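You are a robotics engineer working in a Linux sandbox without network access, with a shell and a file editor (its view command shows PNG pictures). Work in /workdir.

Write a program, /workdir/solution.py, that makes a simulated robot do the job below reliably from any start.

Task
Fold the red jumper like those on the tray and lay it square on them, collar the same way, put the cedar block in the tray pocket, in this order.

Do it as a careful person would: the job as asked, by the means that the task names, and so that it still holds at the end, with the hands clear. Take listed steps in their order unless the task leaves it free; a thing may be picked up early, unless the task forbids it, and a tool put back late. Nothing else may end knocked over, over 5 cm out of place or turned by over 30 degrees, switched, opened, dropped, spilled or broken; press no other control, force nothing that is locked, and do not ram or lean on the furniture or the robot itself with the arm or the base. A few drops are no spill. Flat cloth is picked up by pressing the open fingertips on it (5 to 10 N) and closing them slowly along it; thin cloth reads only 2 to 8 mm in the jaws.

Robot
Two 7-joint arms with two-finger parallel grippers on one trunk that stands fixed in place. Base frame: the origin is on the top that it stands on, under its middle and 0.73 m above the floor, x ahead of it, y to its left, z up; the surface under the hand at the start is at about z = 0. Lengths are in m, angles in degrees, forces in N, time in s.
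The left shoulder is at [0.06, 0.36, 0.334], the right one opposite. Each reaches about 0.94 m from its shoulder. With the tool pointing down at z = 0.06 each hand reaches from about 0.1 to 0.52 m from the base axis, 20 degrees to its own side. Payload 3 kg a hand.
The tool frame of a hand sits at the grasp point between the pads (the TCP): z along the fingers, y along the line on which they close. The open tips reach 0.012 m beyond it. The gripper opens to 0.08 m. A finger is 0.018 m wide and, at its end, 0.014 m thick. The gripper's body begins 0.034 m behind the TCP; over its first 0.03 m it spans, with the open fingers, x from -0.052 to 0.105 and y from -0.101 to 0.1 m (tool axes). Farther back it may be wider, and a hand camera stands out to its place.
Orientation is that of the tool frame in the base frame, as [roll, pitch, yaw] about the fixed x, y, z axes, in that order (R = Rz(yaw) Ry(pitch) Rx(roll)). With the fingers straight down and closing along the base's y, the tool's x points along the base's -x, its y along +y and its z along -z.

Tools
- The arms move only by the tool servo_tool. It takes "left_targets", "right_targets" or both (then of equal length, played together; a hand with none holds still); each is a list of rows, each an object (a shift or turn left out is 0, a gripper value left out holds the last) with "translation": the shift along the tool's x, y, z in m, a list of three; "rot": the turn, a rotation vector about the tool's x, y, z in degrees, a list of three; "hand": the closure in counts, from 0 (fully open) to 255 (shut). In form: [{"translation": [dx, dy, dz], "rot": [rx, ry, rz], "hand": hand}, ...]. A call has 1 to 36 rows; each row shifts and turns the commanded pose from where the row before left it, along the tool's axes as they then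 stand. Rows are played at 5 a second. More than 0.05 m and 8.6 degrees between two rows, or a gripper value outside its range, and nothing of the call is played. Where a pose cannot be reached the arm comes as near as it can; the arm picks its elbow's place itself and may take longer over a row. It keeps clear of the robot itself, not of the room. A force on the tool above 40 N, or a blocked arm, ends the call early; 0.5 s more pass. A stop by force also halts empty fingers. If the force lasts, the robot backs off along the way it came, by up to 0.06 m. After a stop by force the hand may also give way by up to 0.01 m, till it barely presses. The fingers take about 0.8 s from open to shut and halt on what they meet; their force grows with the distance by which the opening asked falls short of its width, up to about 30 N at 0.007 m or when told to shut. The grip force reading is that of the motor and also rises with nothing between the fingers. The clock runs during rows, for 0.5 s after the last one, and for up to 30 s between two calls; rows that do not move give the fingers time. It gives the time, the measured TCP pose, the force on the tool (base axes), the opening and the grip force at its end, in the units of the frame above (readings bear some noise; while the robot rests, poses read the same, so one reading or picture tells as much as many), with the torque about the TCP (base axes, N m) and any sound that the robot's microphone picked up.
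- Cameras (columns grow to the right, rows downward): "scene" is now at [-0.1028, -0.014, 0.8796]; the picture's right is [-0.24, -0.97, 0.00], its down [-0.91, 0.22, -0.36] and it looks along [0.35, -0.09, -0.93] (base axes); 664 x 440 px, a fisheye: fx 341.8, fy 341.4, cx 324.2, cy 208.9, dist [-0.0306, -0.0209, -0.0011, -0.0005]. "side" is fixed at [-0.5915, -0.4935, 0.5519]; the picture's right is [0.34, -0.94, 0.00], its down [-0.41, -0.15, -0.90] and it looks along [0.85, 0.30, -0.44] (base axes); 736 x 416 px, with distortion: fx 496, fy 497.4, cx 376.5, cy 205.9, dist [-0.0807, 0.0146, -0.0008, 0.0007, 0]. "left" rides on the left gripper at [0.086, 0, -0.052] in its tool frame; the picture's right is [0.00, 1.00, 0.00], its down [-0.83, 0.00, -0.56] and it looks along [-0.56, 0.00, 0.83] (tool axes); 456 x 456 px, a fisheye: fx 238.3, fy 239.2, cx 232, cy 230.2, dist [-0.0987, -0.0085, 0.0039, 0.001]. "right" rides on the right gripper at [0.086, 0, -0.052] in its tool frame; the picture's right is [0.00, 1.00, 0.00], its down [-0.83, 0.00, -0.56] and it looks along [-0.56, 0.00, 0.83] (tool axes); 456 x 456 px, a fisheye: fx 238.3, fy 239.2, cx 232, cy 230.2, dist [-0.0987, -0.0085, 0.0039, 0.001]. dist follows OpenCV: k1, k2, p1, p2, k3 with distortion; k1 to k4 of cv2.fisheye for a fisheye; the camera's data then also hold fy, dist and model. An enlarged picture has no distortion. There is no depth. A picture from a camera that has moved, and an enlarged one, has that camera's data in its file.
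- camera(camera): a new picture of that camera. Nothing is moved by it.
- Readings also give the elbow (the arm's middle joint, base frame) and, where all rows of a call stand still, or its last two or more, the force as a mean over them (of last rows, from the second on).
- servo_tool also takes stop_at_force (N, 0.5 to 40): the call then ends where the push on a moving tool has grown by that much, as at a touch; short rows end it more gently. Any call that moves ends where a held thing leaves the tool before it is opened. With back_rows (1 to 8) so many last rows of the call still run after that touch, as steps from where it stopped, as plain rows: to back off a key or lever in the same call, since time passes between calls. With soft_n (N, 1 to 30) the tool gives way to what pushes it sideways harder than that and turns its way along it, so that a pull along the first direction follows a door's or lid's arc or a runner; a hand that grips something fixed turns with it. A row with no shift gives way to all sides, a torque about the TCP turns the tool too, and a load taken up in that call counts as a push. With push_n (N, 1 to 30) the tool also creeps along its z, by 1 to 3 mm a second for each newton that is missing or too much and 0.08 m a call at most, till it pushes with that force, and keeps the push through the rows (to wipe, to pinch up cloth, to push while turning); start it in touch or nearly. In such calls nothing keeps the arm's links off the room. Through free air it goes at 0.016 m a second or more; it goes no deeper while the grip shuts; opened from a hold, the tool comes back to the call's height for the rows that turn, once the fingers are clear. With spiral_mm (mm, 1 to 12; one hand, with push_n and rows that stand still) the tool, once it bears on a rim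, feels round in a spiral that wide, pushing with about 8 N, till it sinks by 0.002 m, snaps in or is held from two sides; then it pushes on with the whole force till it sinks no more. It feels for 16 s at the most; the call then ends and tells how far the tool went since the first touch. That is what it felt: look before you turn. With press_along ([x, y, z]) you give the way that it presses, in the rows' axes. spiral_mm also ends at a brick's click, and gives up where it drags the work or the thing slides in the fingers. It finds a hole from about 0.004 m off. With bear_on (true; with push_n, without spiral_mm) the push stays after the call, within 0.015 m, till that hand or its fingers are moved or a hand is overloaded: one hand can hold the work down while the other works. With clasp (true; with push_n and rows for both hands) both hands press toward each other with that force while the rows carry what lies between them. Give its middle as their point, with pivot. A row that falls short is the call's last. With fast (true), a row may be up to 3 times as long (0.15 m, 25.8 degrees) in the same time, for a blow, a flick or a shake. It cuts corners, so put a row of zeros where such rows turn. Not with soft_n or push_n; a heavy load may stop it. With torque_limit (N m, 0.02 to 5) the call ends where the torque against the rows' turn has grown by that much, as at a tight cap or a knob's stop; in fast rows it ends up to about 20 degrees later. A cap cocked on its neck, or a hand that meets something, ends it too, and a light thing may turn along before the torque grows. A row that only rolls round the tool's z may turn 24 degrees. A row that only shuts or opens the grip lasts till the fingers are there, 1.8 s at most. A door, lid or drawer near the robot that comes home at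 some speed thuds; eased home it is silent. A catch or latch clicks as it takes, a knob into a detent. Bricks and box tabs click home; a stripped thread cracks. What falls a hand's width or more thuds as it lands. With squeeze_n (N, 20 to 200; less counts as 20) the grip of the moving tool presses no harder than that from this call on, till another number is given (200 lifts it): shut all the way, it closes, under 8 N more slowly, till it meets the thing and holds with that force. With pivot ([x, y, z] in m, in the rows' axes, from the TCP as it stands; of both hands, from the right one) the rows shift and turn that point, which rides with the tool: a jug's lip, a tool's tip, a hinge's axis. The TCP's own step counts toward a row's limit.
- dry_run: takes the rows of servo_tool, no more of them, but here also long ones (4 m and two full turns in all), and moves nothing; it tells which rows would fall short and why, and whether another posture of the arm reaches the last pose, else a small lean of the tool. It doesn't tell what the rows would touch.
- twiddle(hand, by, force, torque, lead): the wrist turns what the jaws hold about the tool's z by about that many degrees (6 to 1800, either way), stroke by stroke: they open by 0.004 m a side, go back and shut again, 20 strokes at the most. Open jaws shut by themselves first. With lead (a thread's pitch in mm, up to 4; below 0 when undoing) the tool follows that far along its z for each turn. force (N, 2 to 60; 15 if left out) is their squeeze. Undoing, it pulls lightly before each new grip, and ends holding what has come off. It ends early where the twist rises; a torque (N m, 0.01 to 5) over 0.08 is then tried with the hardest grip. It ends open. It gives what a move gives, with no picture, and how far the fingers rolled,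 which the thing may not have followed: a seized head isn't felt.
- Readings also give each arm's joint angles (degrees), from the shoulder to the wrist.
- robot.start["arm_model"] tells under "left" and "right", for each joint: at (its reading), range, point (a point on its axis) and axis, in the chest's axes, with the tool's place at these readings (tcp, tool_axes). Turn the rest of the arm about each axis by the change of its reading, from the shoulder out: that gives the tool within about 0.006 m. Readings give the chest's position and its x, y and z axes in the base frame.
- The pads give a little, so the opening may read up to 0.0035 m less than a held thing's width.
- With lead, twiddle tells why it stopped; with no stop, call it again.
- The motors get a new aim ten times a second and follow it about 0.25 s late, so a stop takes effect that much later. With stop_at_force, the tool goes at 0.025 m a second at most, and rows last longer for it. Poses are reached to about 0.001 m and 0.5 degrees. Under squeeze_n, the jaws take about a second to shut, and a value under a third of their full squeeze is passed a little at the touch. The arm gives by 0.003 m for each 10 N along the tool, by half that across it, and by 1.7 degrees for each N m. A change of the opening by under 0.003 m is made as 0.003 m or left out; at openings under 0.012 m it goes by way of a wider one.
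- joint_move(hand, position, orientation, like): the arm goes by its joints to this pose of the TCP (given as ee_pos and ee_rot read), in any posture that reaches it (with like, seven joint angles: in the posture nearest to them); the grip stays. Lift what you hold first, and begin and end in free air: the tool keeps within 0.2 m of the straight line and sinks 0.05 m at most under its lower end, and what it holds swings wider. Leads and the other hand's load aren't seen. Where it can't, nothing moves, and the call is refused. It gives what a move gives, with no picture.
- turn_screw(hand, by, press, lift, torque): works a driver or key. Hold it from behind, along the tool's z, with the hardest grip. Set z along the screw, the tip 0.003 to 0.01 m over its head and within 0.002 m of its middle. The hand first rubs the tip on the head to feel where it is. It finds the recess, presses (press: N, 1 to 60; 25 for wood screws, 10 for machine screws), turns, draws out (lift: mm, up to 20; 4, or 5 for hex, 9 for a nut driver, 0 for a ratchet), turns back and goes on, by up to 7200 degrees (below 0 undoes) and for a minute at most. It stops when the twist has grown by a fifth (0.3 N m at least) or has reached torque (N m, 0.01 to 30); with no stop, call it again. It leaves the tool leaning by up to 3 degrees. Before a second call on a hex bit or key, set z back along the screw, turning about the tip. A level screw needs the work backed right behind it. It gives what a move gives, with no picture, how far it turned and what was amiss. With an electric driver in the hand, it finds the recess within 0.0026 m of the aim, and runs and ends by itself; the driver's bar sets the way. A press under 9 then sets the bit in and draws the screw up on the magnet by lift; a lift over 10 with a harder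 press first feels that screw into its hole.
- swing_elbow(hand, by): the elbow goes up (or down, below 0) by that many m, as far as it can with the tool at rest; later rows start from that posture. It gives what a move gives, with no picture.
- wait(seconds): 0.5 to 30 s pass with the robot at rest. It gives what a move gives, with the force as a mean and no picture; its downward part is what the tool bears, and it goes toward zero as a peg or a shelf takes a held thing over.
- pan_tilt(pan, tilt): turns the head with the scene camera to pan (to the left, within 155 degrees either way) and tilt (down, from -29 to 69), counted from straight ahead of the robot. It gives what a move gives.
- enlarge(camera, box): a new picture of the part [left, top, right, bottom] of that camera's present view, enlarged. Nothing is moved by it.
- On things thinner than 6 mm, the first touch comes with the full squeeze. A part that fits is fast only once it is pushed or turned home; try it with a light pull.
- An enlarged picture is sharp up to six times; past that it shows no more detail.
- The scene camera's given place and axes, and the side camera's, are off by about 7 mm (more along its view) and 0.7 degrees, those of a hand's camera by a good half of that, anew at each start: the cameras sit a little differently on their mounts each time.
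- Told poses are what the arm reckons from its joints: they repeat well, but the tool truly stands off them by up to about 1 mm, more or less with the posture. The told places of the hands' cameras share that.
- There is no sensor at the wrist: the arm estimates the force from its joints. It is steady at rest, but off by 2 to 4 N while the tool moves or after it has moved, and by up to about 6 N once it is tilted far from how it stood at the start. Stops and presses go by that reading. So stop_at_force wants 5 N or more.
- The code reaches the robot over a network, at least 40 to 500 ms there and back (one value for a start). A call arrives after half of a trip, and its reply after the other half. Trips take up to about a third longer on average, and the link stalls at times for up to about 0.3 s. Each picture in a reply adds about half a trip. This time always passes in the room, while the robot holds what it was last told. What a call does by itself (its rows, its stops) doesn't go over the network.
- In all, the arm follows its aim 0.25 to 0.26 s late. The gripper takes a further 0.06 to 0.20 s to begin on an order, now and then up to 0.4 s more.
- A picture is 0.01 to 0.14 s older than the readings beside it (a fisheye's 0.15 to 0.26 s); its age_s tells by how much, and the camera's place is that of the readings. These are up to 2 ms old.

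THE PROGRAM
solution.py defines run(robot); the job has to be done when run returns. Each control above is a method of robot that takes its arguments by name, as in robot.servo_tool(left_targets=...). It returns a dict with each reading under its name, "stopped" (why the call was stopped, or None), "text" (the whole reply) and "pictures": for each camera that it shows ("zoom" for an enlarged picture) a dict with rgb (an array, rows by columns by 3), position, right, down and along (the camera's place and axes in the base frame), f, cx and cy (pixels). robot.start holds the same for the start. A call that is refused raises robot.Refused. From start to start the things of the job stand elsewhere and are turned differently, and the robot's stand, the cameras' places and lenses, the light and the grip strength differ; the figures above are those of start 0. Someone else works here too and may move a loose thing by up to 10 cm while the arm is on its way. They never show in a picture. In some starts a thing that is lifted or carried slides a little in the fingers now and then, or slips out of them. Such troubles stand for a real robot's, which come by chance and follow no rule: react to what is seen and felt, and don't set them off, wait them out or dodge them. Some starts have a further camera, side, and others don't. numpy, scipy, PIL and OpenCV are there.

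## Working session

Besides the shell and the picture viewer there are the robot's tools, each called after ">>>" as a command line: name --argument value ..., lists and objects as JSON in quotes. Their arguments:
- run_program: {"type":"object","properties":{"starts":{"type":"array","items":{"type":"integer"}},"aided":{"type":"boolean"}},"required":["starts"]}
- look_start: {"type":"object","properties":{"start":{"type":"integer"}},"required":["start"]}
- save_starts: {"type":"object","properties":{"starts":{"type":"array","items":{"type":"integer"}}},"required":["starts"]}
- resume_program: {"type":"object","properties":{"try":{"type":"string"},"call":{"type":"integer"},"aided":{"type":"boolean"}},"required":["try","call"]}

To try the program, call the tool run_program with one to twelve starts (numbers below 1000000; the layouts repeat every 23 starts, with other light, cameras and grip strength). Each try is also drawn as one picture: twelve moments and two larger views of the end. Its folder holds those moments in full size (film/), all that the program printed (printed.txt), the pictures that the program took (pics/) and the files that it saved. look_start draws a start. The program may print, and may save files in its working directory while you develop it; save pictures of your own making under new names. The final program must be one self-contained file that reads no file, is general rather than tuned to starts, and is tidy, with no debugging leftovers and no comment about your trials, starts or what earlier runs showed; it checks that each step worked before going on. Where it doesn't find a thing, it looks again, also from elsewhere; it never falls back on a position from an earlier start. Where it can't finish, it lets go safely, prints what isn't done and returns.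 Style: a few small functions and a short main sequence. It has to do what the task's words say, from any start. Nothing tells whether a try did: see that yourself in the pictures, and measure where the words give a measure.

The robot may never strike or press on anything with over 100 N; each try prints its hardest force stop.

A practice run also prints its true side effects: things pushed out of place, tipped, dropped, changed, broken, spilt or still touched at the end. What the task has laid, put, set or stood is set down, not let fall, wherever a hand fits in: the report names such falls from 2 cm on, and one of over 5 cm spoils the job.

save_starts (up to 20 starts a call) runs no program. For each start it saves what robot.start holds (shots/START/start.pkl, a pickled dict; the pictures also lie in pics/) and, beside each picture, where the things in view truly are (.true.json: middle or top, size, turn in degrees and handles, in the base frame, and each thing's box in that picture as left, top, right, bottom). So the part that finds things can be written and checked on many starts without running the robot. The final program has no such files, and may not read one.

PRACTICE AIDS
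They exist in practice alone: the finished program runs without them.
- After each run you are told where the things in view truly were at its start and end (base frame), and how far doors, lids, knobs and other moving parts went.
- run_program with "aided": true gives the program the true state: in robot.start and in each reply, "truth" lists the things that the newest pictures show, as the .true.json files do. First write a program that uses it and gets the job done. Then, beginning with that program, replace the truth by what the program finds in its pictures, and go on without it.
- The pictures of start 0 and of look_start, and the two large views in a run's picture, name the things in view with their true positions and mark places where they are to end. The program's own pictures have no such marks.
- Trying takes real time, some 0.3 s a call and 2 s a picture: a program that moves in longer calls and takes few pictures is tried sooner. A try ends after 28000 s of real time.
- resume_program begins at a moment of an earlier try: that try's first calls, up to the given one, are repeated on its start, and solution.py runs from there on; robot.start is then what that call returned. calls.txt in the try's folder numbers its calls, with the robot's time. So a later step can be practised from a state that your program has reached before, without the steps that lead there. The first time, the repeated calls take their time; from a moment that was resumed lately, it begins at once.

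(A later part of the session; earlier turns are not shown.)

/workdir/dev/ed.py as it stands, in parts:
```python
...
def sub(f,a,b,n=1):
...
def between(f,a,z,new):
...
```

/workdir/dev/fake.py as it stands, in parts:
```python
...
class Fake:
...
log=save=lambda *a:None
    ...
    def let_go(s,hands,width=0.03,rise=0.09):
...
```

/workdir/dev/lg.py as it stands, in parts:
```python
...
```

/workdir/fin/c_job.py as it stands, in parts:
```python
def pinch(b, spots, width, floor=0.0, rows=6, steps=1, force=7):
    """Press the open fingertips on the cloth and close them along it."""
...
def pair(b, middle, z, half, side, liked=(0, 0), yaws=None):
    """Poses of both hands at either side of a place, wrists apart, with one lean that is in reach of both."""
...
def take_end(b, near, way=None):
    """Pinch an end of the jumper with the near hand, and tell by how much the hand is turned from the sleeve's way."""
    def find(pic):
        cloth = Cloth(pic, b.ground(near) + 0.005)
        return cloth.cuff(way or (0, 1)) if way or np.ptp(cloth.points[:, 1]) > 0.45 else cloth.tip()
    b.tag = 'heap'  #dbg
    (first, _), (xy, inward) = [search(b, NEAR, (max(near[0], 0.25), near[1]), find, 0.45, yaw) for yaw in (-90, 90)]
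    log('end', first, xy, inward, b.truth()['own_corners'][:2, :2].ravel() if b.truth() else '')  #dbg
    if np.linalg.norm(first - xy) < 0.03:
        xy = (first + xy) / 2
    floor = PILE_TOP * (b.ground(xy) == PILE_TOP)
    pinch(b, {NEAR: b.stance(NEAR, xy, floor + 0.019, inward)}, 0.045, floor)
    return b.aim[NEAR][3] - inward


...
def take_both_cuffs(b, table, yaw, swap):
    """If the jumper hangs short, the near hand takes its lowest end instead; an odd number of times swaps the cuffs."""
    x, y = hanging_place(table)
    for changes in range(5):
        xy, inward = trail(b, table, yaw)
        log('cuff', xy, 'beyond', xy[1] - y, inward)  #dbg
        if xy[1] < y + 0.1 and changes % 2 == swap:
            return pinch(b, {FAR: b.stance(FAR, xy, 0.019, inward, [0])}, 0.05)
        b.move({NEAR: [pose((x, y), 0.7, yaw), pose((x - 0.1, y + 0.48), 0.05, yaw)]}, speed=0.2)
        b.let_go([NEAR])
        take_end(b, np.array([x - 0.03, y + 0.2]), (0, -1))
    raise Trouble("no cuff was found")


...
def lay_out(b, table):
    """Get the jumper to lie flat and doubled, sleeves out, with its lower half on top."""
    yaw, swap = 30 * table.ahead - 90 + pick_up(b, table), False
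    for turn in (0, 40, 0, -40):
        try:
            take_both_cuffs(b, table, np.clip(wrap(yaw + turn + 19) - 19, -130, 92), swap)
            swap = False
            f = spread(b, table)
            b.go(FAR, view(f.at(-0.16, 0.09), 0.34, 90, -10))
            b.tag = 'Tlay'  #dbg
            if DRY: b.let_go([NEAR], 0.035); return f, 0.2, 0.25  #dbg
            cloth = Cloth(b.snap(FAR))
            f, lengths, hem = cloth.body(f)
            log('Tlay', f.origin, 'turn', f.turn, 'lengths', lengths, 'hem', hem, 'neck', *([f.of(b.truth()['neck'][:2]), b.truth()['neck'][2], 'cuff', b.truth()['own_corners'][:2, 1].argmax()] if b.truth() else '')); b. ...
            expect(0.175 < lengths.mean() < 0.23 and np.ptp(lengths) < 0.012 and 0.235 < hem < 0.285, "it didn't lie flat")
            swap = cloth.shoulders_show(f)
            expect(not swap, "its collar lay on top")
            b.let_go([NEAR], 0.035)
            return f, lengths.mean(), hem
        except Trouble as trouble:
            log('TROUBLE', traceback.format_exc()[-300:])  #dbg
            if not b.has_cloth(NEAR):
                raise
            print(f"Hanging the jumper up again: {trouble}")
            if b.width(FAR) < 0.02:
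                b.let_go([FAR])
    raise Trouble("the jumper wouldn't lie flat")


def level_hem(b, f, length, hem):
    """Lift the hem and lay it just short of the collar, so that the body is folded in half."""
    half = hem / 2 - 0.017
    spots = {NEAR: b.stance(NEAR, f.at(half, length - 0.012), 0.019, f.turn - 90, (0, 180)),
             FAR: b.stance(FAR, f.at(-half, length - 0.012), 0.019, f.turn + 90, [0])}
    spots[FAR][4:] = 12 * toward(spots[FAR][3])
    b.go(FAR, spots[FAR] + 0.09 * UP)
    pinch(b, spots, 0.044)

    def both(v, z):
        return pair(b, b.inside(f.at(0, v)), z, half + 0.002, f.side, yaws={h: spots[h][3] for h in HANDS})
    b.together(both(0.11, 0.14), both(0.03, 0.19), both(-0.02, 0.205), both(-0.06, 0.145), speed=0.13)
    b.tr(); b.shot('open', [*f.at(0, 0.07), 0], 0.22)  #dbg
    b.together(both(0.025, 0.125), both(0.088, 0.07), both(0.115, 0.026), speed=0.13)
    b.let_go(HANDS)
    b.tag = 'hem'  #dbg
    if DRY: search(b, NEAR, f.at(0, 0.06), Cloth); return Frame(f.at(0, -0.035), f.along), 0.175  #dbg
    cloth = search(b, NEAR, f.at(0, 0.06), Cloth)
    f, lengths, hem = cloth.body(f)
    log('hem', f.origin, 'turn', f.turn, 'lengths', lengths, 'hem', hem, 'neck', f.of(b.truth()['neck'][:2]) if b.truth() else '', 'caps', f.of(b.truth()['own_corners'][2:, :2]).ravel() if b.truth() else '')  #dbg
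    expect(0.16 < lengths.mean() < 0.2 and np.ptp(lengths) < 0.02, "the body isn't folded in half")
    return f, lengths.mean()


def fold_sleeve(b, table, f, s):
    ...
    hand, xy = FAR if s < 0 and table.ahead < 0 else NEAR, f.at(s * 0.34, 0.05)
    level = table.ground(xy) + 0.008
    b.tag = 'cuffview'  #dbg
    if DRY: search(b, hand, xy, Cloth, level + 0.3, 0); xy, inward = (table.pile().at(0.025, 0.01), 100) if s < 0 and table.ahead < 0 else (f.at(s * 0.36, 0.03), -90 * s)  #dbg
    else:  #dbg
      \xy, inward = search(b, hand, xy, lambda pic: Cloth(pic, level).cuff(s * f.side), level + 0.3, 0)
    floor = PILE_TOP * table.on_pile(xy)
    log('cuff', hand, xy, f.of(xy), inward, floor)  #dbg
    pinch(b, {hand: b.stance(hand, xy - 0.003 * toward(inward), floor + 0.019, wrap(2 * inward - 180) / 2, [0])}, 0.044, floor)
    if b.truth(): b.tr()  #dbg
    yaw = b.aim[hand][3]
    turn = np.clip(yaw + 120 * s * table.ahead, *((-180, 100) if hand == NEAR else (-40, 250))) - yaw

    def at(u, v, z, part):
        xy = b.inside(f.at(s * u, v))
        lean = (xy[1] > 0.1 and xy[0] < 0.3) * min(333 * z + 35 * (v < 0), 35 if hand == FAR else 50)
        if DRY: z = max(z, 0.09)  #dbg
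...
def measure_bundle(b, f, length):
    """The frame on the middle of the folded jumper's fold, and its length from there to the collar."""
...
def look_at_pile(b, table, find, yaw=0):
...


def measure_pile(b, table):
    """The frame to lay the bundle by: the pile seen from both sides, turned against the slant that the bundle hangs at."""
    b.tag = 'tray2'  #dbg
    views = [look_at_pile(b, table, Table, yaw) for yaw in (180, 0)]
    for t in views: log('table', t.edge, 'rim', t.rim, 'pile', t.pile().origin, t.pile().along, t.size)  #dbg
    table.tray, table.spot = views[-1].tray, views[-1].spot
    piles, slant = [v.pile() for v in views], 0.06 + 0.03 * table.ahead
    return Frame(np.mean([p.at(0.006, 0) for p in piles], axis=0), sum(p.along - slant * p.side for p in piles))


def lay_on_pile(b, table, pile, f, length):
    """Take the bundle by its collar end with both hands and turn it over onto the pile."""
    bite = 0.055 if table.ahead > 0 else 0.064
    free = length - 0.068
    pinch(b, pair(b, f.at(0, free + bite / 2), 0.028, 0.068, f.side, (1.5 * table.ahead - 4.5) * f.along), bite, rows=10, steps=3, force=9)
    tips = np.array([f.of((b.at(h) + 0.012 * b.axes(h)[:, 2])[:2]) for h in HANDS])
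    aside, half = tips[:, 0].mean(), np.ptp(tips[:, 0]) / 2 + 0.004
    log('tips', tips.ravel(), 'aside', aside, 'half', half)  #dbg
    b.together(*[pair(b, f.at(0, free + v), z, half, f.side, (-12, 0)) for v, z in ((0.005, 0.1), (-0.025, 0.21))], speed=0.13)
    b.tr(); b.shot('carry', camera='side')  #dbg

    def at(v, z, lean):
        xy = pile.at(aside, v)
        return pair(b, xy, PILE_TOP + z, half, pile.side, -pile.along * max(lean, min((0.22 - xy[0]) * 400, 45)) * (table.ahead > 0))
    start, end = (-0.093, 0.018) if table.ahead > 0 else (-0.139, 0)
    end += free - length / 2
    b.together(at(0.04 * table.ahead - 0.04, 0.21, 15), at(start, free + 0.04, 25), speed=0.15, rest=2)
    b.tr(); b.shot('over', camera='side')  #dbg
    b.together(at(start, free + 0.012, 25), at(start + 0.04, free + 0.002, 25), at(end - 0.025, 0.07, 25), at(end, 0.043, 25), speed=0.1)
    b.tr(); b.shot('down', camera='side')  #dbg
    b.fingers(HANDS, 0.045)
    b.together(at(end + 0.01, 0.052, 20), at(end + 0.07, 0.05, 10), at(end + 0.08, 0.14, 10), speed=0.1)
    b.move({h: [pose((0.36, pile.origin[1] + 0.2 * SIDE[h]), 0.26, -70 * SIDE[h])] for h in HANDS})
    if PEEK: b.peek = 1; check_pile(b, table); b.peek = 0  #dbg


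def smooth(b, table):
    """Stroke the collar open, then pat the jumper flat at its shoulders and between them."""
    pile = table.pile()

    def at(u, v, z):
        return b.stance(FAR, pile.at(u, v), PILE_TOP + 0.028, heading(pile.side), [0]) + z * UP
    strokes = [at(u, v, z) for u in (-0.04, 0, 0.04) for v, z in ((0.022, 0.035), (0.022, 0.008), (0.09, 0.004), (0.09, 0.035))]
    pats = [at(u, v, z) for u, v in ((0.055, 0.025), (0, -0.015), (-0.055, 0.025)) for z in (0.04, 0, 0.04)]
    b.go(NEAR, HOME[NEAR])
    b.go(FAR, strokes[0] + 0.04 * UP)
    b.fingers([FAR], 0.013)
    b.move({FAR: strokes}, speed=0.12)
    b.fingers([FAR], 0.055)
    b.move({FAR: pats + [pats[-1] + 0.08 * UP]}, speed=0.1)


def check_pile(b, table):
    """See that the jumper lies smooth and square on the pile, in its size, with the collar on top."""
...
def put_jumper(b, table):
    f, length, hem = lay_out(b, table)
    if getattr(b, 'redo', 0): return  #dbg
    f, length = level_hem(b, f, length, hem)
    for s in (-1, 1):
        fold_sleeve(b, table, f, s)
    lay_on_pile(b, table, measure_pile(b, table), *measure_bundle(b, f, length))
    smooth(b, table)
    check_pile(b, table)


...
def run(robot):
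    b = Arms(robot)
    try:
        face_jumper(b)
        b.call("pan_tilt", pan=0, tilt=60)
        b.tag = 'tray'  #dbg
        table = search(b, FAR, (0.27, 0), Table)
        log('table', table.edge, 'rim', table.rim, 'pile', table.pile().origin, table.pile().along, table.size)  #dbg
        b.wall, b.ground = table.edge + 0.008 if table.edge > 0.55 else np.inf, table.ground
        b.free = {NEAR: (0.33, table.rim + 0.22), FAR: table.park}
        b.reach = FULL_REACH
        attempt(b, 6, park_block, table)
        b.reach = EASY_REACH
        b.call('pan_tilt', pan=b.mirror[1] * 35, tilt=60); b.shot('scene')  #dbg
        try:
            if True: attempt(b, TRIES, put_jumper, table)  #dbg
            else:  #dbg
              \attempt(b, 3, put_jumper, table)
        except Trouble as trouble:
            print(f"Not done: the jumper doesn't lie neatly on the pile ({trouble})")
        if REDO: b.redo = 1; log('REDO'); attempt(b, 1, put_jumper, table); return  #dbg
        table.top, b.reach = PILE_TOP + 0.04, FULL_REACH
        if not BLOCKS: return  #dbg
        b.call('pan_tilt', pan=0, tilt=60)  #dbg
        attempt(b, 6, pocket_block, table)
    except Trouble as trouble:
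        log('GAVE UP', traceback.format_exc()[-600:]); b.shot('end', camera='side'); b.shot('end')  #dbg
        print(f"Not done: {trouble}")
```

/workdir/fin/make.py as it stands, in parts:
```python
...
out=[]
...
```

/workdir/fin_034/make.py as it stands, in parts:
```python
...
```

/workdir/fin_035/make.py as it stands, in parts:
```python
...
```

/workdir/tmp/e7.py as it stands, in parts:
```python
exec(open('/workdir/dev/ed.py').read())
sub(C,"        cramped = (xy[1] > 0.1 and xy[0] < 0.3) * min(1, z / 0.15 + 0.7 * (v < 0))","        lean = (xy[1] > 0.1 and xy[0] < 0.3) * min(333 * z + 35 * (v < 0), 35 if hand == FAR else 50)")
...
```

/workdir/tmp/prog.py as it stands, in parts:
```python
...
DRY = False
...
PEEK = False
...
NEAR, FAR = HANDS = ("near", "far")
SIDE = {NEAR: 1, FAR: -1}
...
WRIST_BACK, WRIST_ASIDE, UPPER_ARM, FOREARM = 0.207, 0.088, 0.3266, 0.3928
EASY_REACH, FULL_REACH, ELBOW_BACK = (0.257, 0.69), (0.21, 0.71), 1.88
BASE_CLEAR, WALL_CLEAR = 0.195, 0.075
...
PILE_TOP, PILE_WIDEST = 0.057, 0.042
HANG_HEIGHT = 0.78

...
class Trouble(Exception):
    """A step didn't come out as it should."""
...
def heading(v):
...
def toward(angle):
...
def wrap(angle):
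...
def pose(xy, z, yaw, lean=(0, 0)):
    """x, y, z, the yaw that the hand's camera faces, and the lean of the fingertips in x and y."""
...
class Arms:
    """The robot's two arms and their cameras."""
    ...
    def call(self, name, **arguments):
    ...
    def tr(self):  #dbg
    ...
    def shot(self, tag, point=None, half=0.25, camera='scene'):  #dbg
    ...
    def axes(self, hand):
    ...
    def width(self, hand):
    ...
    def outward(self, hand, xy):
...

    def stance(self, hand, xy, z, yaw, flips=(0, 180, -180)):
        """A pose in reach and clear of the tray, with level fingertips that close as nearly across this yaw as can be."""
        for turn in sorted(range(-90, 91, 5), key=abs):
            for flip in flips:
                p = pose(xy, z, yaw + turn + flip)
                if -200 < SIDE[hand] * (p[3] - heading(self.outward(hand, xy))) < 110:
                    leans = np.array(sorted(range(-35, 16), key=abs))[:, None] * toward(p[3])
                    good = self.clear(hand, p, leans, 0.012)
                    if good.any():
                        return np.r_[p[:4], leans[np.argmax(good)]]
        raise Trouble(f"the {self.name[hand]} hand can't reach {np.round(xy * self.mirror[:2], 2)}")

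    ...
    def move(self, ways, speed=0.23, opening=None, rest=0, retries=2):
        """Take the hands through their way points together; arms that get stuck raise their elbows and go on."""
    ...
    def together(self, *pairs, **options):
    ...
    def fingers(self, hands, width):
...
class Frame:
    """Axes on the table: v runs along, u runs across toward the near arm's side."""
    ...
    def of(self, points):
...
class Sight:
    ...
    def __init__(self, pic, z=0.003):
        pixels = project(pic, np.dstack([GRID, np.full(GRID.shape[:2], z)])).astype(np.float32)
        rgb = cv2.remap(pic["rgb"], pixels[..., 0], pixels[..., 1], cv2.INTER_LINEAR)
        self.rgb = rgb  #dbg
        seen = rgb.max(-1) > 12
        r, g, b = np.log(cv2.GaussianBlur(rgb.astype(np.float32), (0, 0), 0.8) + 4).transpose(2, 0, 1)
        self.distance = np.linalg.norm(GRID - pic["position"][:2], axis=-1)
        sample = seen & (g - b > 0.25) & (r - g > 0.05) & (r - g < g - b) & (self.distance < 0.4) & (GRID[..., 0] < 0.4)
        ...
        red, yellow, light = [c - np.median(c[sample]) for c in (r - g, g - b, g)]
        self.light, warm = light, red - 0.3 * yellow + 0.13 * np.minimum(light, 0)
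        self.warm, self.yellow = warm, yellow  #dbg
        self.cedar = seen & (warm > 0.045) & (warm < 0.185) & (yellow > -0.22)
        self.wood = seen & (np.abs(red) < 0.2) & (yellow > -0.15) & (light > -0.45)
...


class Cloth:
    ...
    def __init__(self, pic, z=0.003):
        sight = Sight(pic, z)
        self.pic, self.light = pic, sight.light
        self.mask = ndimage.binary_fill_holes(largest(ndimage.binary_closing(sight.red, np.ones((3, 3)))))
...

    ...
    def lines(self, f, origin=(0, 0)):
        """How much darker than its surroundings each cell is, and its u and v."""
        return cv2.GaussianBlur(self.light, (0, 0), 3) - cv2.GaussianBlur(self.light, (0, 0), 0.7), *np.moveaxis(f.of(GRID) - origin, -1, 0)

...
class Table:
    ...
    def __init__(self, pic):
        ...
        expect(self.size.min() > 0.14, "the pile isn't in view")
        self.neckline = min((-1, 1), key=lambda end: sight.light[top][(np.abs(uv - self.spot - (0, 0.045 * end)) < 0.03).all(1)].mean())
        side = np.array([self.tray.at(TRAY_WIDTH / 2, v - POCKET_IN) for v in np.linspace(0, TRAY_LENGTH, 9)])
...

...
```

View /workdir/tmp/m.png

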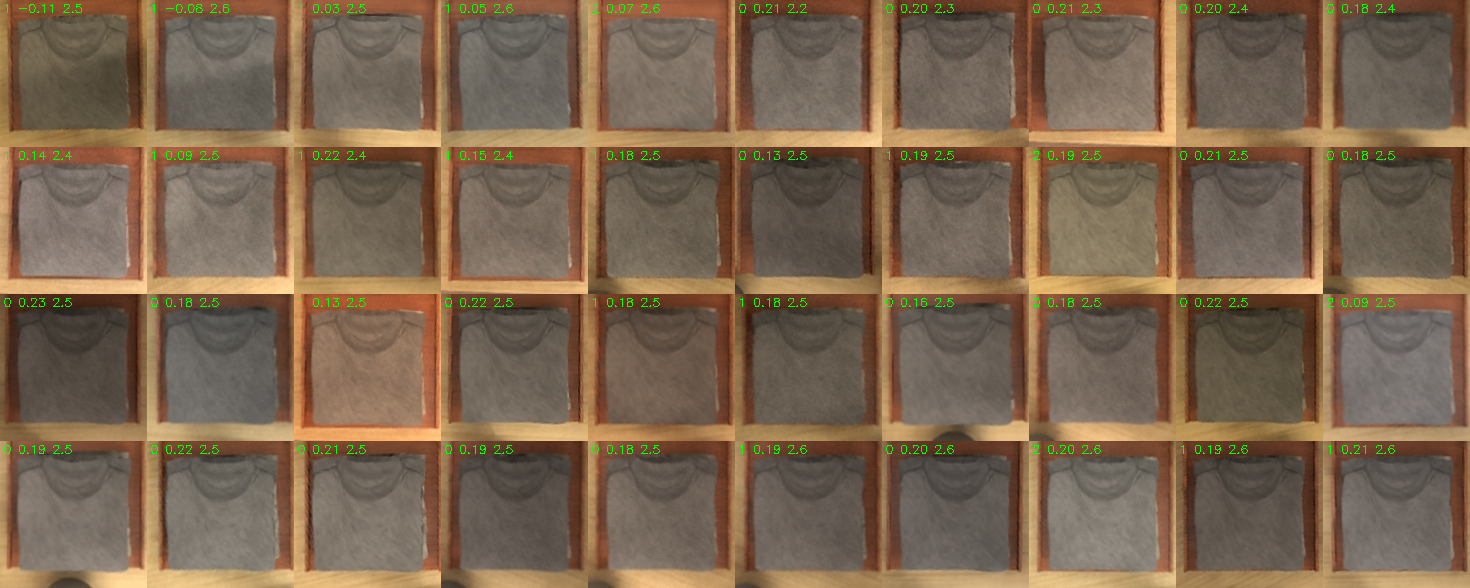

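```bash
cd /workdir; cat > /tmp/e1.py <<'EOF'
exec(open('/workdir/dev/ed.py').read())
# collar direction by line contrast
sub(B,"""        self.light, warm = light, red - 0.3 * yellow + 0.13 * np.minimum(light, 0)
""","""        self.light, warm = light, red - 0.3 * yellow + 0.13 * np.minimum(light, 0)
        self.lines = cv2.GaussianBlur(light, (0, 0), 3) - cv2.GaussianBlur(light, (0, 0), 0.7)
""")
sub(B,"self.pic, self.light = pic, sight.light","self.dark = sight.lines")
sub(B,"return cv2.GaussianBlur(self.light, (0, 0), 3) - cv2.GaussianBlur(self.light, (0, 0), 0.7), *np.moveaxis","return self.dark, *np.moveaxis")
sub(B,"self.neckline = min((-1, 1), key=lambda end: sight.light[top][(np.abs(uv - self.spot - (0, 0.045 * end)) < 0.03).all(1)].mean())",
 "self.neckline = max((-1, 1), key=lambda end: sight.lines[top][(np.abs(uv - self.spot - (0, 0.04 * end)) < (0.04, 0.025)).all(1)].std())")
# the camera faces along the sleeve at the first pinch
sub(A,"def stance(self, hand, xy, z, yaw, flips=(0, 180, -180)):","def stance(self, hand, xy, z, yaw, flips=(0, 360)):")
sub(A,"heading(self.outward(hand, xy))) < 110:","heading(self.outward(hand, xy))) < 126:")
sub(C,"return b.aim[NEAR][3] - inward","return wrap(b.aim[NEAR][3] - inward)")
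sub(C,"b.stance(FAR, xy, 0.019, inward, [0])","b.stance(FAR, xy, 0.019, inward)")
sub(C,"f.turn + 90, [0])","f.turn + 90)")
sub(C,"wrap(2 * inward - 180) / 2, [0])","wrap(2 * inward - 180) / 2)")
sub(C,"heading(pile.side), [0])","heading(pile.side))")
sub(C,"for turn in (0, 40, 0, -40):","for turn in (0, -35, 0, 20):")
sub(C,"np.clip(wrap(yaw + turn + 19) - 19, -130, 92)","max(yaw + turn * table.ahead, -130)")
sub(C,"0.175 < lengths.mean() < 0.23 and","0.175 < lengths.mean() < 0.219 and")
# pile frame
between(C,"def measure_pile(b, table):","def smooth(b, table):",'''def measure_pile(b, table):
    """The pile's frame, as the mean of two views from opposite sides."""
    b.tag = 'tray2'  #dbg
    views = [look_at_pile(b, table, Table, yaw) for yaw in (180, 0)]
    for t in views: log('table', t.edge, 'rim', t.rim, 'pile', t.pile().origin, t.pile().along, t.size)  #dbg
    table.tray, table.spot = views[-1].tray, views[-1].spot
    return Frame(np.mean([v.pile().origin for v in views], axis=0), table.neckline * sum(v.tray.along for v in views))


def lift_bundle(b, table, f, length):
    """Pinch through all layers at either side of the collar and lift them; tells where the bundle is held, and its length."""
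    bite = 0.055 if table.ahead > 0 else 0.064
    for _ in range(3):
        f, length = measure_bundle(b, f, length)
        b.reach = CLOSE_REACH
        spots = pair(b, f.at(0, length - HOLD + bite / 2), 0.028, 0.068, f.side, (1.5 * table.ahead - 4.5) * f.along)
        pinch(b, spots, bite, rows=10, steps=3, force=9)
        b.reach = EASY_REACH
        tips = np.array([f.of((b.at(h) + 0.012 * b.axes(h)[:, 2])[:2]) for h in HANDS])[:, 0]
        half, least = np.ptp(tips) / 2 + 0.004, {h: max(b.width(h) - 0.0023, 0.0048) for h in HANDS}
        log('tips', tips.ravel(), 'aside', tips.mean(), 'half', half)  #dbg
        way = [pair(b, f.at(0, length - HOLD + v), z, half, f.side, (-12, 0)) for v, z in ((0.025, 0.035), (0.005, 0.1), (-0.025, 0.21))]
        b.together(*way[1:], speed=0.13)
        b.tr(); b.shot('carry', camera='side')  #dbg
        if DRY: return 0, half, length  #dbg
        if all(b.width(h) > least[h] for h in HANDS):
            return tips.mean(), half, length
        log('LAYER LOST')  #dbg
        b.together(*way[1::-1], speed=0.1)
        b.let_go(HANDS, 0.045)
    raise Trouble("a layer slid out of the fingers")


def lay_on_pile(b, table, pile, aside, half, length):
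    """Lower the hanging bundle onto the pile fold first, turned against the slant that leaning hands give it."""
    def at(v, z, lean):
        xy = pile.at(aside + 0.003, v)
        return pair(b, xy, PILE_TOP + z, half, pile.side, -pile.along * max(lean, min((0.22 - xy[0]) * 400, 45)) * (table.ahead > 0))
    start, end = (-0.093, 0.018) if table.ahead > 0 else (-0.143, -0.004)
    free = length - HOLD
    end += free - length / 2
    slant = 0.02 - 0.0042 * np.mean([p[4:] @ pile.side for p in at(start, free + 0.04, 25).values()])
    log('slant', slant)  #dbg
    pile = Frame(pile.origin, pile.along - np.clip(slant, -0.1, 0.18) * pile.side)
    b.together(at(0.04 * table.ahead - 0.04, 0.21, 15), at(start, free + 0.04, 25), speed=0.15, rest=2)
    b.tr(); b.shot('over', camera='side')  #dbg
    b.together(at(start, free + 0.012, 25), at(start + 0.04, free + 0.002, 25), at(end - 0.025, 0.07, 25), at(end, 0.043, 25), speed=0.1)
    b.tr(); b.shot('down', camera='side')  #dbg
    b.fingers(HANDS, 0.045)
    b.together(at(end + 0.01, 0.052, 20), at(end + 0.07, 0.05, 10), at(end + 0.08, 0.14, 10), speed=0.1)
    b.move({h: [pose((0.36, pile.origin[1] + 0.2 * SIDE[h]), 0.26, -70 * SIDE[h])] for h in HANDS})
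    if PEEK: b.peek = 1; check_pile(b, table); b.peek = 0  #dbg


''')
sub(C,"""    f, length, hem = lay_out(b, table)
    if getattr""","""    b.reach = EASY_REACH
    f, length, hem = lay_out(b, table)
    if getattr""")
sub(C,"""        b.reach = EASY_REACH
        b.call('pan_tilt'""","""        b.call('pan_tilt'""")
sub(C,"lay_on_pile(b, table, measure_pile(b, table), *measure_bundle(b, f, length))","pile = measure_pile(b, table)\n    lay_on_pile(b, table, pile, *lift_bundle(b, table, f, length))")
sub(A,"EASY_REACH, FULL_REACH, ELBOW_BACK = (0.257, 0.69), (0.21, 0.71), 1.88","EASY_REACH, CLOSE_REACH, FULL_REACH, ELBOW_BACK = (0.257, 0.69), (0.232, 0.69), (0.21, 0.71), 1.88")
sub(A,"HANG_HEIGHT = 0.78","HANG_HEIGHT, HOLD = 0.78, 0.068")
EOF
cat dev/ed.py; python3 /tmp/e1.py; grep -n "\.pic\b\|\.light" fin/*.py | cut -c1-160; sed -n '/^def measure_pile/,/^def lift/p;/^def smooth/,+2p' fin/c_job.py; cat dev/fake.py
```

```text
A,B,C='/workdir/fin/a_arms.py','/workdir/fin/b_see.py','/workdir/fin/c_job.py'
def sub(f,a,b,n=1):
    s=open(f).read(); assert s.count(a)==n,(f,a,s.count(a)); open(f,'w').write(s.replace(a,b))
def between(f,a,z,new):
    s=open(f).read(); i=s.index(a); j=s.index(z,i) if z else len(s); open(f,'w').write(s[:i]+new+s[j:])
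fin/b_see.py:53:        self.light, warm = light, red - 0.3 * yellow + 0.13 * np.minimum(light, 0)
fin/b_see.py:127:                for middle, size, angle in oblongs(sight.cedar & (sight.light > darkest) & (sight.distance < 0.42) & (GRID[..., 0] < table.edge
def measure_pile(b, table):
    """The pile's frame, as the mean of two views from opposite sides."""
    b.tag = 'tray2'  #dbg
    views = [look_at_pile(b, table, Table, yaw) for yaw in (180, 0)]
    for t in views: log('table', t.edge, 'rim', t.rim, 'pile', t.pile().origin, t.pile().along, t.size)  #dbg
    table.tray, table.spot = views[-1].tray, views[-1].spot
    return Frame(np.mean([v.pile().origin for v in views], axis=0), table.neckline * sum(v.tray.along for v in views))


def lift_bundle(b, table, f, length):
def smooth(b, table):
    """Stroke the collar open, then pat the jumper flat at its shoulders and between them."""
    pile = table.pile()
# fake.py [layouts] : kinematic dry simulation of tmp/prog.py (built with DRY=True); V=1 prints every call
import os,sys,json,re,inspect,collections
os.chdir('/workdir/tmp'); src=open('/workdir/tmp/prog.py').read().replace('if DRY: z = max(z, 0.09)','pass').replace('(0.07 if p[1] > 0.45 and p[0] < 0.42 else 0.01)','-0.004')
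for a in sys.argv[2:]:
    x,y=a.split('=>'); assert x in src,x; src=src.replace(x,y)
exec(compile(src,'prog','exec')); _n=__name__; __name__='x'; exec(open('/workdir/dev/col.py').read()); exec(open('/workdir/dev/col2.py').read()); __name__=_n
EDGE={0:.625,1:.632,2:.463,3:.469,4:.621,5:.622,7:.63,8:.417,9:.636,10:.629,12:.473,13:.627,14:.634,15:.463,16:.627,18:.619,19:.469,20:.64,21:.631,6:0.45,17:0.45}
FB=(2,3,6,8,12,15,17,19); T25=np.linspace(0,1,12)[:,None]; V=int(os.environ.get('V',0))
LO,HI=np.array(M['left']['range']).T
def null(h,q):
    x,R,P,A=fk(h,q); J=np.vstack([np.cross(A,x-P).T,A.T]); return np.linalg.svd(J)[2][-1],x,R,P
def climb(h,q,cost,step=3):
    _,x,R,_=null(h,q)
    for _ in range(70):
        n=null(h,q)[0]; c=[ik(h,x,R,q+s*step*n,4) for s in (1,-1)]; c=[k for k,e in c if e<1e-3]
        if not c: break
        best=min(c,key=cost)
        if cost(best)>=cost(q)-1e-6: break
        q=best
    return q
class Fake:
    class Refused(Exception): pass
    def __init__(s,n):
        s.n=n; st=pickle.load(open(f'/workdir/shots/{n}/start.pkl','rb')); s.q={h:np.array(st[h+'_joint angles']) for h in ('left','right')}
        s.B=n in FB; s.near='left' if s.B else 'right'; s.m=np.array([1,1 if s.B else -1,1]); s.t=0; s.w={'left':0.08,'right':0.08}; s.bad=collections.OrderedDict(); s.k=0
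        s.start={**st,**s.reply(),'pictures':{}}; s.edge=EDGE.get(n,0.625)
        s.things={t['name']:t for f in ('scene','left','right','side') if os.path.exists(f'/workdir/shots/{n}/pics/000_{f}.true.json') for t in json.load(open(f'/workdir/shots/{n}/pics/000_{f}.true.json'))['things']}
    def reply(s,text=''):
        r={'time':s.t,'stopped':None,'text':text,'chest position':[0,0,0.334]}
        for h,q in s.q.items():
            x,R,P,A=fk(h,q); r.update({h+'_ee_pos':x,h+'_ee_rot':Rot.from_matrix(R).as_euler('xyz',degrees=True),h+'_gripper_width':s.w[h],h+'_force':[0,0,0],h+'_joint angles':q,h+'_elbow':P[3]})
        return r
    def where(s):
        f=[x for x in inspect.stack(0) if x.filename=='prog' and 'self' not in x.frame.f_locals and x.function not in('run','attempt','put_jumper','<listcomp>','<lambda>')]
        return '/'.join(f'{x.function}:{x.lineno}' for x in f[:2][::-1])
    def flag(s,what,val,q):
        key=(s.at,what)
        if key not in s.bad or val<s.bad[key][0]: s.bad[key]=(val,{h:(v.round().astype(int).tolist()) for h,v in q.items()},[(fk(h,q[h])[0]*s.m).round(2).tolist() for h in (s.near,s.far)])
    def test(s,q):
        s.far='right' if s.near=='left' else 'left'
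        C={h:{k:(a[0]+T25*(a[1]-a[0]))*s.m for k,a in caps(h,q[h]).items()} for h in q}; RAD=dict(upper=0.075,fore=0.065,w56=0.075,w7=0.06,palm=0.04,cam=0.035)
        d,i,j=clearance(q[s.near],q[s.far],s.near)
        if d<0.045: s.flag(f'arms {i}-{j}',d-0.028,q)
        for h,name in ((s.near,'near'),(s.far,'far')):
            up=fk(h,q[h])[2][2]
            if s.B and up[0]<-0.13: s.flag(name+' backwall',up[0]+0.17,q)
            for k,a in C[h].items():
                if not s.B and k not in('palm','cam') and a[:,0].max()+RAD[k]>s.edge+0.02: s.flag(f'{name} {k} wall',s.edge+0.03-a[:,0].max()-RAD[k],q)
                dm=np.linalg.norm(a[:,:2]-(-0.1,0),axis=1).min()-RAD[k]-0.05
                if dm<0.02 and not ('block' in s.at and k in('palm','cam','w7')): s.flag(f'{name} {k} mast',dm,q)
    def rows(s,q,kw,test):
        q=dict(q); tg={h:kw[h+'_targets'] for h in q if h+'_targets' in kw}; P={h:fk(h,q[h])[:2] for h in tg}; short=0
        for i in range(len(next(iter(tg.values())))):
            for h in tg:
                r=tg[h][i]; x,R=P[h]; d=np.array(r.get('translation',[0,0,0])); w=np.array(r.get('rot',[0,0,0]),float)
                n=int(max(np.linalg.norm(d)/0.03,np.linalg.norm(w)/5))+1
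                for k in range(1,n+1): q[h],e=ik(h,x+R@d*k/n,R@Rot.from_rotvec(w*k/n,degrees=True).as_matrix(),q[h],8)
                P[h]=x+R@d,R@Rot.from_rotvec(w,degrees=True).as_matrix(); short=max(short,e)
                if test and 'hand' in r: s.w[h]=0.08*(1-r['hand']/255) if r['hand']<255 else (0.032 if 'block' in s.at else 0.005)
                if test and e>0.004: s.flag(('near' if h==s.near else 'far')+' short',-e,q)
            if test: s.test(q); s.t+=0.2
        return q,short
    def said(s,name):
        if V: print(name[:5],s.at,*[f"{(fk(h,s.q[h])[0]*s.m).round(2)} {s.q[h].round().astype(int)}" for h in (s.near,'right' if s.near=='left' else 'left')])
    def servo_tool(s,**kw):
        s.at=s.where(); s.q,_=s.rows(s.q,kw,True); s.t+=0.7; s.said('servo'); return s.reply()
    def dry_run(s,**kw):
        return {'text':'every row is in reach' if s.rows(s.q,kw,False)[1]<0.004 else 'short'}
    def joint_move(s,hand,position,orientation,like):
        s.at=s.where(); q,e=ik(hand,np.array(position),Rot.from_euler('xyz',orientation,degrees=True).as_matrix(),np.clip(like,LO if hand=='left' else np.array(M['right']['range'])[:,0],np.array(M[hand]['range'])[:,1]))
        if e>0.003: s.flag('joint refused',0,s.q); raise s.Refused('no')
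        q=climb(hand,q,lambda k:np.linalg.norm(k-like))
        for k in np.linspace(s.q[hand],q,12): s.test({**s.q,hand:k})
        s.q[hand]=q; s.t+=3; s.said('joint'); return s.reply()
    def swing_elbow(s,hand,by):
        s.at=s.where(); z=fk(hand,s.q[hand])[2][3][2]+by; s.q[hand]=climb(hand,s.q[hand],lambda k:abs(fk(hand,k)[2][3][2]-z)); s.test(s.q); s.t+=1.5; s.flag('SWING '+('near' if hand==s.near else 'far'),0,s.q); s.said('swing'); return s.reply()
    def pan_tilt(s,**k): return s.reply()
log=save=lambda *a:None
Arms.snap=Arms.show=lambda s,h:None
_Table=Table
def sim(n):
    global Table,Cloth,find_block,check_pile
    r=Fake(n); th=r.things; m=r.m[:2]
    pocket=np.array(th['tray pocket']['top'][:2])*m; along=toward(th['tray pocket']['yaw']+90)*m; along*=np.sign(along[0])*(1 if r.B else -1)
    t=_Table.__new__(_Table); t.tray=Frame(pocket,along); t.edge=r.edge; t.spot=np.array([0,0.176]); t.size=np.array([0.185,0.185]); t.neckline=-1
    body=inspect.cleandoc(src[src.index('        side = np.array([self.tray.at(TRAY'):src.index('    def pile(self)')].join(['\n','']))
    exec(body,globals(),{'self':t}) if False else exec(body,{**globals(),'self':t})
    Table=lambda pic:t
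    c=np.array(th['red jumper']['own_corners'][1][:2])*m; mid=np.array(th['red jumper']['centre'][:2])*m
    class Cloth:
        def __init__(s,*a): s.points=np.array([c,mid])
        def tip(s): return c+0.01*unit(mid-c),heading(mid-c)
    state={'p':pose(np.array(th['cedar block']['centre'][:2])*m,BLOCK_GRIP,th['cedar block']['yaw']*m[1])}
    def find_block(pic,table): return state['p'].copy()
    lg=Arms.let_go
    def let_go(s,hands,width=0.03,rise=0.09):
        if width>0.05: state['p']=pose(s.aim[hands[0]],BLOCK_GRIP,s.aim[hands[0]][3])
        lg(s,hands,width,rise)
    Arms.let_go=let_go; check_pile=lambda b,table:look_at_pile(b,table,lambda p:0)
    run(r); Arms.let_go=lg
    out=[f'== {n} {"AB"[r.B]} t={r.t:.0f} pile {t.pile().origin.round(2)} {heading(t.pile().along):.0f}']
    for (at,what),(v,q,p) in r.bad.items():
        if re.search(os.environ.get('F','.'),at+' '+what) and v<float(os.environ.get('T',0.012)): out.append(f'  {at} {what} {v:.3f} {p}'+(f' {list(q.values())}' if os.environ.get('Q') else ''))
    return '\n'.join(out)
import multiprocessing as mp
L=[int(v) for v in sys.argv[1].split(',')] if sys.argv[1]!='all' else sorted(range(23),key=lambda n:n in FB)
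with mp.get_context('fork').Pool(2) as pool:
    for o in pool.imap(sim,L): print(o,flush=True)
```

```bash
cd /workdir; export OMP_NUM_THREADS=1; python3 fin/make.py tmp; cat > dev/w6.py <<'EOF'
import os,glob,re,pickle,sys
os.chdir('/workdir/tmp'); exec(open('/workdir/tmp/prog.py').read())
class R: start=pickle.load(open('/workdir/shots/2/start.pkl','rb'))
b=Arms(R); seen={}
for d in sorted(glob.glob('/workdir/runs/0[23]*_*')):
    try: l=[l for l in open(d+'/log.txt') if l.startswith('end [')][0]
    except: continue
    n=[float(x) for x in re.findall(r'-?\d+\.?\d*',l)]; s=int(d.split('start')[1].split('_')[0])%23
    p=b.stance(NEAR,np.array(n[2:4]),0.019,n[4]); seen.setdefault(s,[]).append((int(wrap(p[3]-n[4]).round()),int(p[3]-heading(b.outward(NEAR,p))),int(p[4:]@toward(p[3]))))
for s in sorted(seen): print(s,seen[s])
EOF
python3 dev/w6.py; sed -i 's/^    old=.*/    old=-t.neckline/' dev/w5.py; python3 dev/w5.py 033,034,035;  python3 fin/make.py tmp DRY=True; python3 dev/fake.py all > tmp/f.txt 2>&1; python3 dev/fs.py | cut -c1-230
```

```text
1027 lines
0 [(0, 125, 0), (-5, 121, 0), (-5, 121, 0), (0, 125, 0), (-5, 121, 0)]
1 [(0, 95, 0), (0, 95, 0), (0, 100, 0)]
2 [(0, -81, 0), (0, -85, 0), (0, -84, 0), (0, -79, 0), (0, -88, 0), (0, -79, 0)]
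3 [(0, -80, 0), (0, -78, 0), (0, -84, 0), (0, -84, 0)]
4 [(0, 125, 0), (-5, 121, 0), (-5, 122, 0)]
5 [(0, 120, 0), (0, 120, 0), (0, 117, 0)]
6 [(0, -83, 0), (0, -84, 0)]
7 [(0, 124, 0), (0, 122, 0)]
8 [(0, -77, 0), (0, -78, 0), (0, -75, -4), (0, -76, 0), (0, -77, -4), (0, -75, 0), (0, -76, 0)]
9 [(-15, 122, 0), (-15, 124, 0)]
10 [(0, 100, 0), (0, 95, 4), (0, 93, 12)]
11 [(-10, 124, 0)]
12 [(0, -52, -23), (0, -50, -21), (0, -53, -23), (0, -54, -22)]
13 [(0, 107, 0), (0, 107, 0), (0, 109, 0)]
14 [(0, 120, 0), (0, 119, 0), (0, 119, 0)]
15 [(0, -95, 0), (0, -94, 0), (0, -93, 0), (0, -96, 0), (0, -91, 0)]
16 [(0, 123, 0), (0, 124, 0), (0, 118, 0)]
17 [(0, -74, 0), (0, -70, 0), (0, -75, 0)]
18 [(0, 107, 0), (0, 106, 0), (0, 109, 0), (0, 109, 0)]
19 [(0, -80, -19), (0, -80, -17), (0, -81, -22)]
20 [(-5, 123, 0), (0, 125, 0), (-5, 123, 0)]
21 [(0, 111, 0), (0, 117, 0)]
22 [(-5, 125, 0)]
0 36 [[1.    1.    1.    1.    1.   ]
 [2.197 2.442 2.537 2.661 2.86 ]]
1 30 [[1.    1.    1.    1.    1.   ]
 [2.433 2.46  2.589 2.638 2.83 ]]
2 10 [[1.    1.    1.    1.    1.   ]
 [2.474 2.496 2.564 2.654 2.83 ]]
1027 lines
take_end:620/pinch:576 SWING near 0.0 [[0.22, 0.64, 0.02], [0.28, -0.66, 0.3]] | 10A
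lay_out:707/spread:681 SWING near 0.0 [[0.23, 0.7, 0.34], [0.23, 0.06, 0.34]] | 18A 1A
level_hem:735 arms sh-hub 0.005 [[0.49, 0.73, 0.12], [0.31, 0.29, 0.12]] | 16A
level_hem:736/pinch:574 arms sh-hub 0.008 [[0.43, 0.73, 0.2], [0.3, 0.28, 0.11]] | 16A
fold_sleeve:776 arms sh-palm -0.009 [[0.45, 0.43, 0.45], [0.2, 0.28, 0.2]] | 15B 17B 19B 2B 3B 6B 12B 8B
fold_sleeve:778 arms sh-hub 0.011 [[0.45, 0.43, 0.45], [0.31, 0.34, 0.07]] | 15B 2B
fold_sleeve:778 arms sh-palm 0.008 [[0.45, 0.43, 0.45], [0.2, 0.27, 0.17]] | 8B
lift_bundle:826 arms hub-hub 0.011 [[0.29, 0.27, 0.06], [0.29, 0.13, 0.06]] | 8B
lay_on_pile:848 arms hub-hub -0.014 [[0.08, 0.07, 0.2], [0.08, -0.07, 0.2]] | 9A 7A 20A
lay_on_pile:850 arms hub-hub -0.023 [[0.32, 0.03, 0.1], [0.32, -0.11, 0.1]] | 17B 6B 9A 15B 2B 19B 7A 12B 22A 3B 5A 13A 4A 1A 14A 21A 16A 0A 20A 11A 8B 18A 10A
lay_on_pile:852 arms hub-hub -0.023 [[0.32, 0.03, 0.1], [0.32, -0.11, 0.1]] | 17B 6B 15B 2B 19B 7A 12B 9A 22A 3B 5A 13A 4A 1A 14A 21A 16A 0A 20A 11A 8B 18A 10A
lay_on_pile:853 arms hub-hub -0.018 [[0.3, 0.08, 0.11], [0.3, -0.06, 0.11]] | 7A 5A 13A 9A 17B 22A 6B 4A 14A 19B 12B 2B 8B 1A 3B 16A 21A 20A 11A 0A 15B 18A
park_block:965/set_block:949 arms hub-sh 0.005 [[0.36, -0.35, 0.12], [0.28, -0.66, 0.3]] | 8B
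park_block:965/set_block:955 arms hub-sh 0.005 [[0.36, -0.35, 0.12], [0.28, -0.66, 0.3]] | 8B
park_block:965/set_block:956 arms hub-sh 0.008 [[0.36, -0.35, 0.16], [0.28, -0.66, 0.3]] | 8B
pocket_block:977/take_block:927 arms hub-sh 0.006 [[0.36, -0.35, 0.13], [0.28, -0.66, 0.3]] | 8B
pocket_block:977/take_block:938 arms hub-sh 0.006 [[0.36, -0.35, 0.13], [0.28, -0.66, 0.3]] | 8B
pocket_block:979/set_block:949 arms hub-sh -0.008 [[0.29, -0.28, 0.19], [0.28, -0.66, 0.3]] | 8B
pocket_block:979/set_block:949 arms palm-sh -0.006 [[0.21, -0.21, 0.18], [0.28, -0.66, 0.3]] | 8B
face_jumper:989/search:560 near backwall -0.013 [[0.34, 0.4, 0.3], [0.48, 0.09, 0.32]] | 19B
face_jumper:989/search:562 near backwall -0.013 [[0.34, 0.4, 0.3], [0.28, -0.66, 0.3]] | 19B
```

```bash
cd /workdir; grep -l "^REDO" runs/*/log.txt; for f in $(grep -l "^REDO" runs/*/log.txt); do echo "== $f"; sed -n '/^REDO/,$p' $f | grep -E "^(where|end |hang yaw|Tlay|shoulders|hem|package|FINAL|MISSED|SHORT|STUCK|cuff \[|taut)|Trouble:" | cut -c1-170; done; for d in runs/03[2-5]*; do n=$(grep -c "^FINAL" $d/log.txt); m=$(sed -n '/^FINAL/,$p' $d/log.txt | grep -c "^where"); [ $m -gt 0 ] && echo $d $n $m; done
```

```text
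runs/033_start164/log.txt
runs/033_start167/log.txt
runs/033_start174/log.txt
runs/033_start178/log.txt
== runs/033_start164/log.txt
where [0.284 0.311] [0.256 0.538]
end [0.252 0.64 ] [0.244 0.526] -57.239 [0.157 0.275 0.282 0.633]
hang yaw 60.0 neck off 154.033 length 0.654 held 1
cuff [0.319 0.346] beyond 0.101 78.904
end [0.31  0.312] [0.316 0.305] 89.558 [0.316 0.352 0.321 0.705]
hang yaw 60.0 neck off 142.882 length 0.668 held 0
cuff [0.34 0.43] beyond 0.185 89.954
end [0.413 0.333] [0.42  0.327] 140.575 [0.253 0.675 0.45  0.348]
hang yaw 60.0 neck off -44.992 length 0.707 held 1
cuff [0.354 0.24 ] beyond -0.006 75.759
taut 0.378
Tlay [0.216 0.294] turn -1.94 lengths [0.192 0.19 ] hem 0.25 neck [0.005 0.135] 0.006 cuff 1
shoulders [0.104 0.034]
<run_path>.Trouble: its collar lay on top
hang yaw 92.0 neck off -99.527 length 0.709 held 1
cuff [0.342 0.232] beyond -0.013 87.112
end [0.341 0.267] [0.344 0.259] 92.98 [0.322 0.25  0.248 0.741]
hang yaw 92.0 neck off 38.006 length 0.602 held 0
cuff [0.4 0.4] beyond 0.154 96.651
end [0.427 0.268] [0.431 0.26 ] 133.245 [0.281 0.754 0.413 0.255]
hang yaw 92.0 neck off 112.735 length 0.694 held 1
cuff [0.361 0.382] beyond 0.137 99.343
end [0.255 0.317] [0.259 0.309] 65.647 [0.394 0.36  0.277 0.733]
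hang yaw 92.0 neck off -137.972 length 0.559 held 0
cuff [0.314 0.547] beyond 0.301 73.61
end [0.264 0.359] [0.268 0.352] 69.327 [0.354 0.592 0.247 0.351]
hang yaw 92.0 neck off -127.486 length 0.731 held 1
cuff [0.363 0.279] beyond 0.034 97.623
end [0.367 0.285] [0.37  0.277] 119.777 [0.379 0.266 0.265 0.716]
<run_path>.Trouble: no cuff was found
hang yaw 60.0 neck off 35.0 length 0.763 held 0
cuff [0.413 0.174] beyond -0.072 98.436
end [0.414 0.177] [0.418 0.169] 97.361 [0.256 0.76  0.434 0.159]
hang yaw 60.0 neck off 154.814 length 0.763 held 1
cuff [0.358 0.26 ] beyond 0.015 96.803
taut 0.379
Tlay [0.249 0.265] turn -1.002 lengths [0.202 0.2  ] hem 0.252 neck [0.003 0.143] 0.006 cuff 1
shoulders [0.075 0.034]
== runs/033_start167/log.txt
where [ 0.3   -0.119] [0.214 0.256]
STUCK 9 14
STUCK 0 5
SHORT 0.118
<run_path>.Trouble: a hand fell short
<run_path>.Trouble: a hand fell short
== runs/033_start174/log.txt
STUCK 0 4
STUCK 0 5
SHORT 0.093
<run_path>.Trouble: a hand fell short
STUCK 0 10
STUCK 0 10
SHORT 0.073
<run_path>.Trouble: a hand fell short
== runs/033_start178/log.txt
where [0.304 0.243] [0.16  0.196]
end [0.262 0.334] [0.271 0.327] -54.799 [0.342 0.312 0.357 0.199]
hang yaw -120.0 neck off 94.341 length 0.223 held 0
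cuff [0.37  0.663] beyond 0.41 90
end [0.248 0.548] [0.254 0.542] 87.445 [0.318 0.697 0.287 0.588]
hang yaw -120.0 neck off 32.56 length 0.527 held 0
cuff [0.327 0.46 ] beyond 0.206 78.724
end [0.257 0.278] [0.263 0.271] 70.933 [0.352 0.412 0.239 0.271]
hang yaw -120.0 neck off 141.602 length 0.774 held 1
cuff [0.401 0.283] beyond 0.029 95.413
taut 0.379
Tlay [0.232 0.279] turn -2.812 lengths [0.218 0.216] hem 0.255 neck [0.003 0.141] 0.002 cuff 1
shoulders [0.024 0.017]
runs/033_start167 2 1
```

```bash
cd /workdir; python3 dev/lg.py 033 167 | sed -n '/^REDO/,$p' | cut -c1-250 | head -30
```

```text
REDO
[135] joint_move  320.5 far [ 0.4 -0.28 0.239] [70. 0. 0.] w 0.0798 q [-23 -34 39 160 27 51 -77]
[136] joint_move  322.6 near [0.363 0.4 0.372] [ 0. -20. 0.] w 0.075 q [-12 -32 5 141 0 90 -8]
where [ 0.3   -0.119] [0.214 0.256]
[138] joint_move REFUSED it found no way there; nothing moved
[139]   326.8  ['left hand out of reach, approached as far as the arm can: row 11 (row 11: the arm would meet the other arm; short by 0.027 m and 4.0 degrees)'] near [ 0.313 -0.064 0.373] [-90. -0. 20.] w 0.075 q [19 -1 41 111 -3 86 -11]
STUCK 9 14
[140] swing_elbow  327.9  ['left hand out of reach, approached as far as the arm can: row 1'] near [ 0.313 -0.064 0.373] [-90. -0. 20.] w 0.075 q [19 -1 41 111 -3 86 -11]
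[141]   329.0  ['left hand out of reach, approached as far as the arm can: row 1 (row 1: the arm would meet the other arm; short by 0.027 m and 4.0 degrees)'] near [ 0.313 -0.064 0.373] [-90. -0. 20.] w 0.075 q [19 -1 41 111 -3 86 -11]
STUCK 0 5
[142] swing_elbow  330.2  ['left hand out of reach, approached as far as the arm can: row 1'] near [ 0.313 -0.064 0.373] [-90. -0. 20.] w 0.075 q [19 -1 41 111 -3 86 -11]
[143]   331.3  ['left hand out of reach, approached as far as the arm can: row 1 (row 1: the arm would meet the other arm; short by 0.036 m and 6.0 degrees)'] near [ 0.313 -0.064 0.373] [-90. -0. 20.] w 0.075 q [19 -1 41 111 -3 86 -11]
SHORT 0.118
TROUBLE ^^^^^^^^^^^^^^^^^^^^^^^^^^^^^^
    self.check(ways)
<run_path>.Trouble: a hand fell short
[144]   332.4 far [ 0.4 -0.28 0.24] [70. 0. 0.] w 0.0798 q [-23 -34 39 160 27 51 -77]
[145]   333.6 near [ 0.313 -0.064 0.373] [-72. -4. 16.] w 0.0801 q [19 -1 41 111 -3 86 -11]
GAVE UP ^^
    self.check(ways)
<run_path>.Trouble: a hand fell short
```

```bash
cd /workdir; python3 - <<'EOF'
import re,glob
for d in ['035_start209','035_start222','035_start229','033_start164']:
    tot=0; out=[]; nxt=100
    for l in open(f'runs/{d}/log.txt'):
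        m=re.match(r'\[\d+\] \w+ real (\d+) sim ([\d.]+)',l)
        if m:
            tot+=int(m[1]); t=float(m[2])
            if t>nxt: out.append((nxt,tot//60)); nxt+=100
    print(d,out,(t,tot//60))
EOF
ls -la --time-style=full-iso runs/035_start209/005_side.pkl runs/035_start209/log.txt runs/035_start222/log.txt | cut -c30-
```

```text
035_start209 [(100, 8), (200, 27), (300, 56), (400, 72), (500, 88), (600, 101)] (665.3, 104)
035_start222 [(100, 11), (200, 27), (300, 58)] (351.2, 60)
035_start229 [(100, 8), (200, 24), (300, 55)] (371.6, 60)
033_start164 [(100, 7), (200, 21), (300, 34), (400, 44), (500, 52), (600, 60), (700, 68)] (775.1, 76)
1 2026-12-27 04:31:41.320538177 +0000 runs/035_start209/log.txt
3 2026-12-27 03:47:17.580410833 +0000 runs/035_start222/log.txtls: cannot access 'runs/035_start209/005_side.pkl': No such file or directory
```

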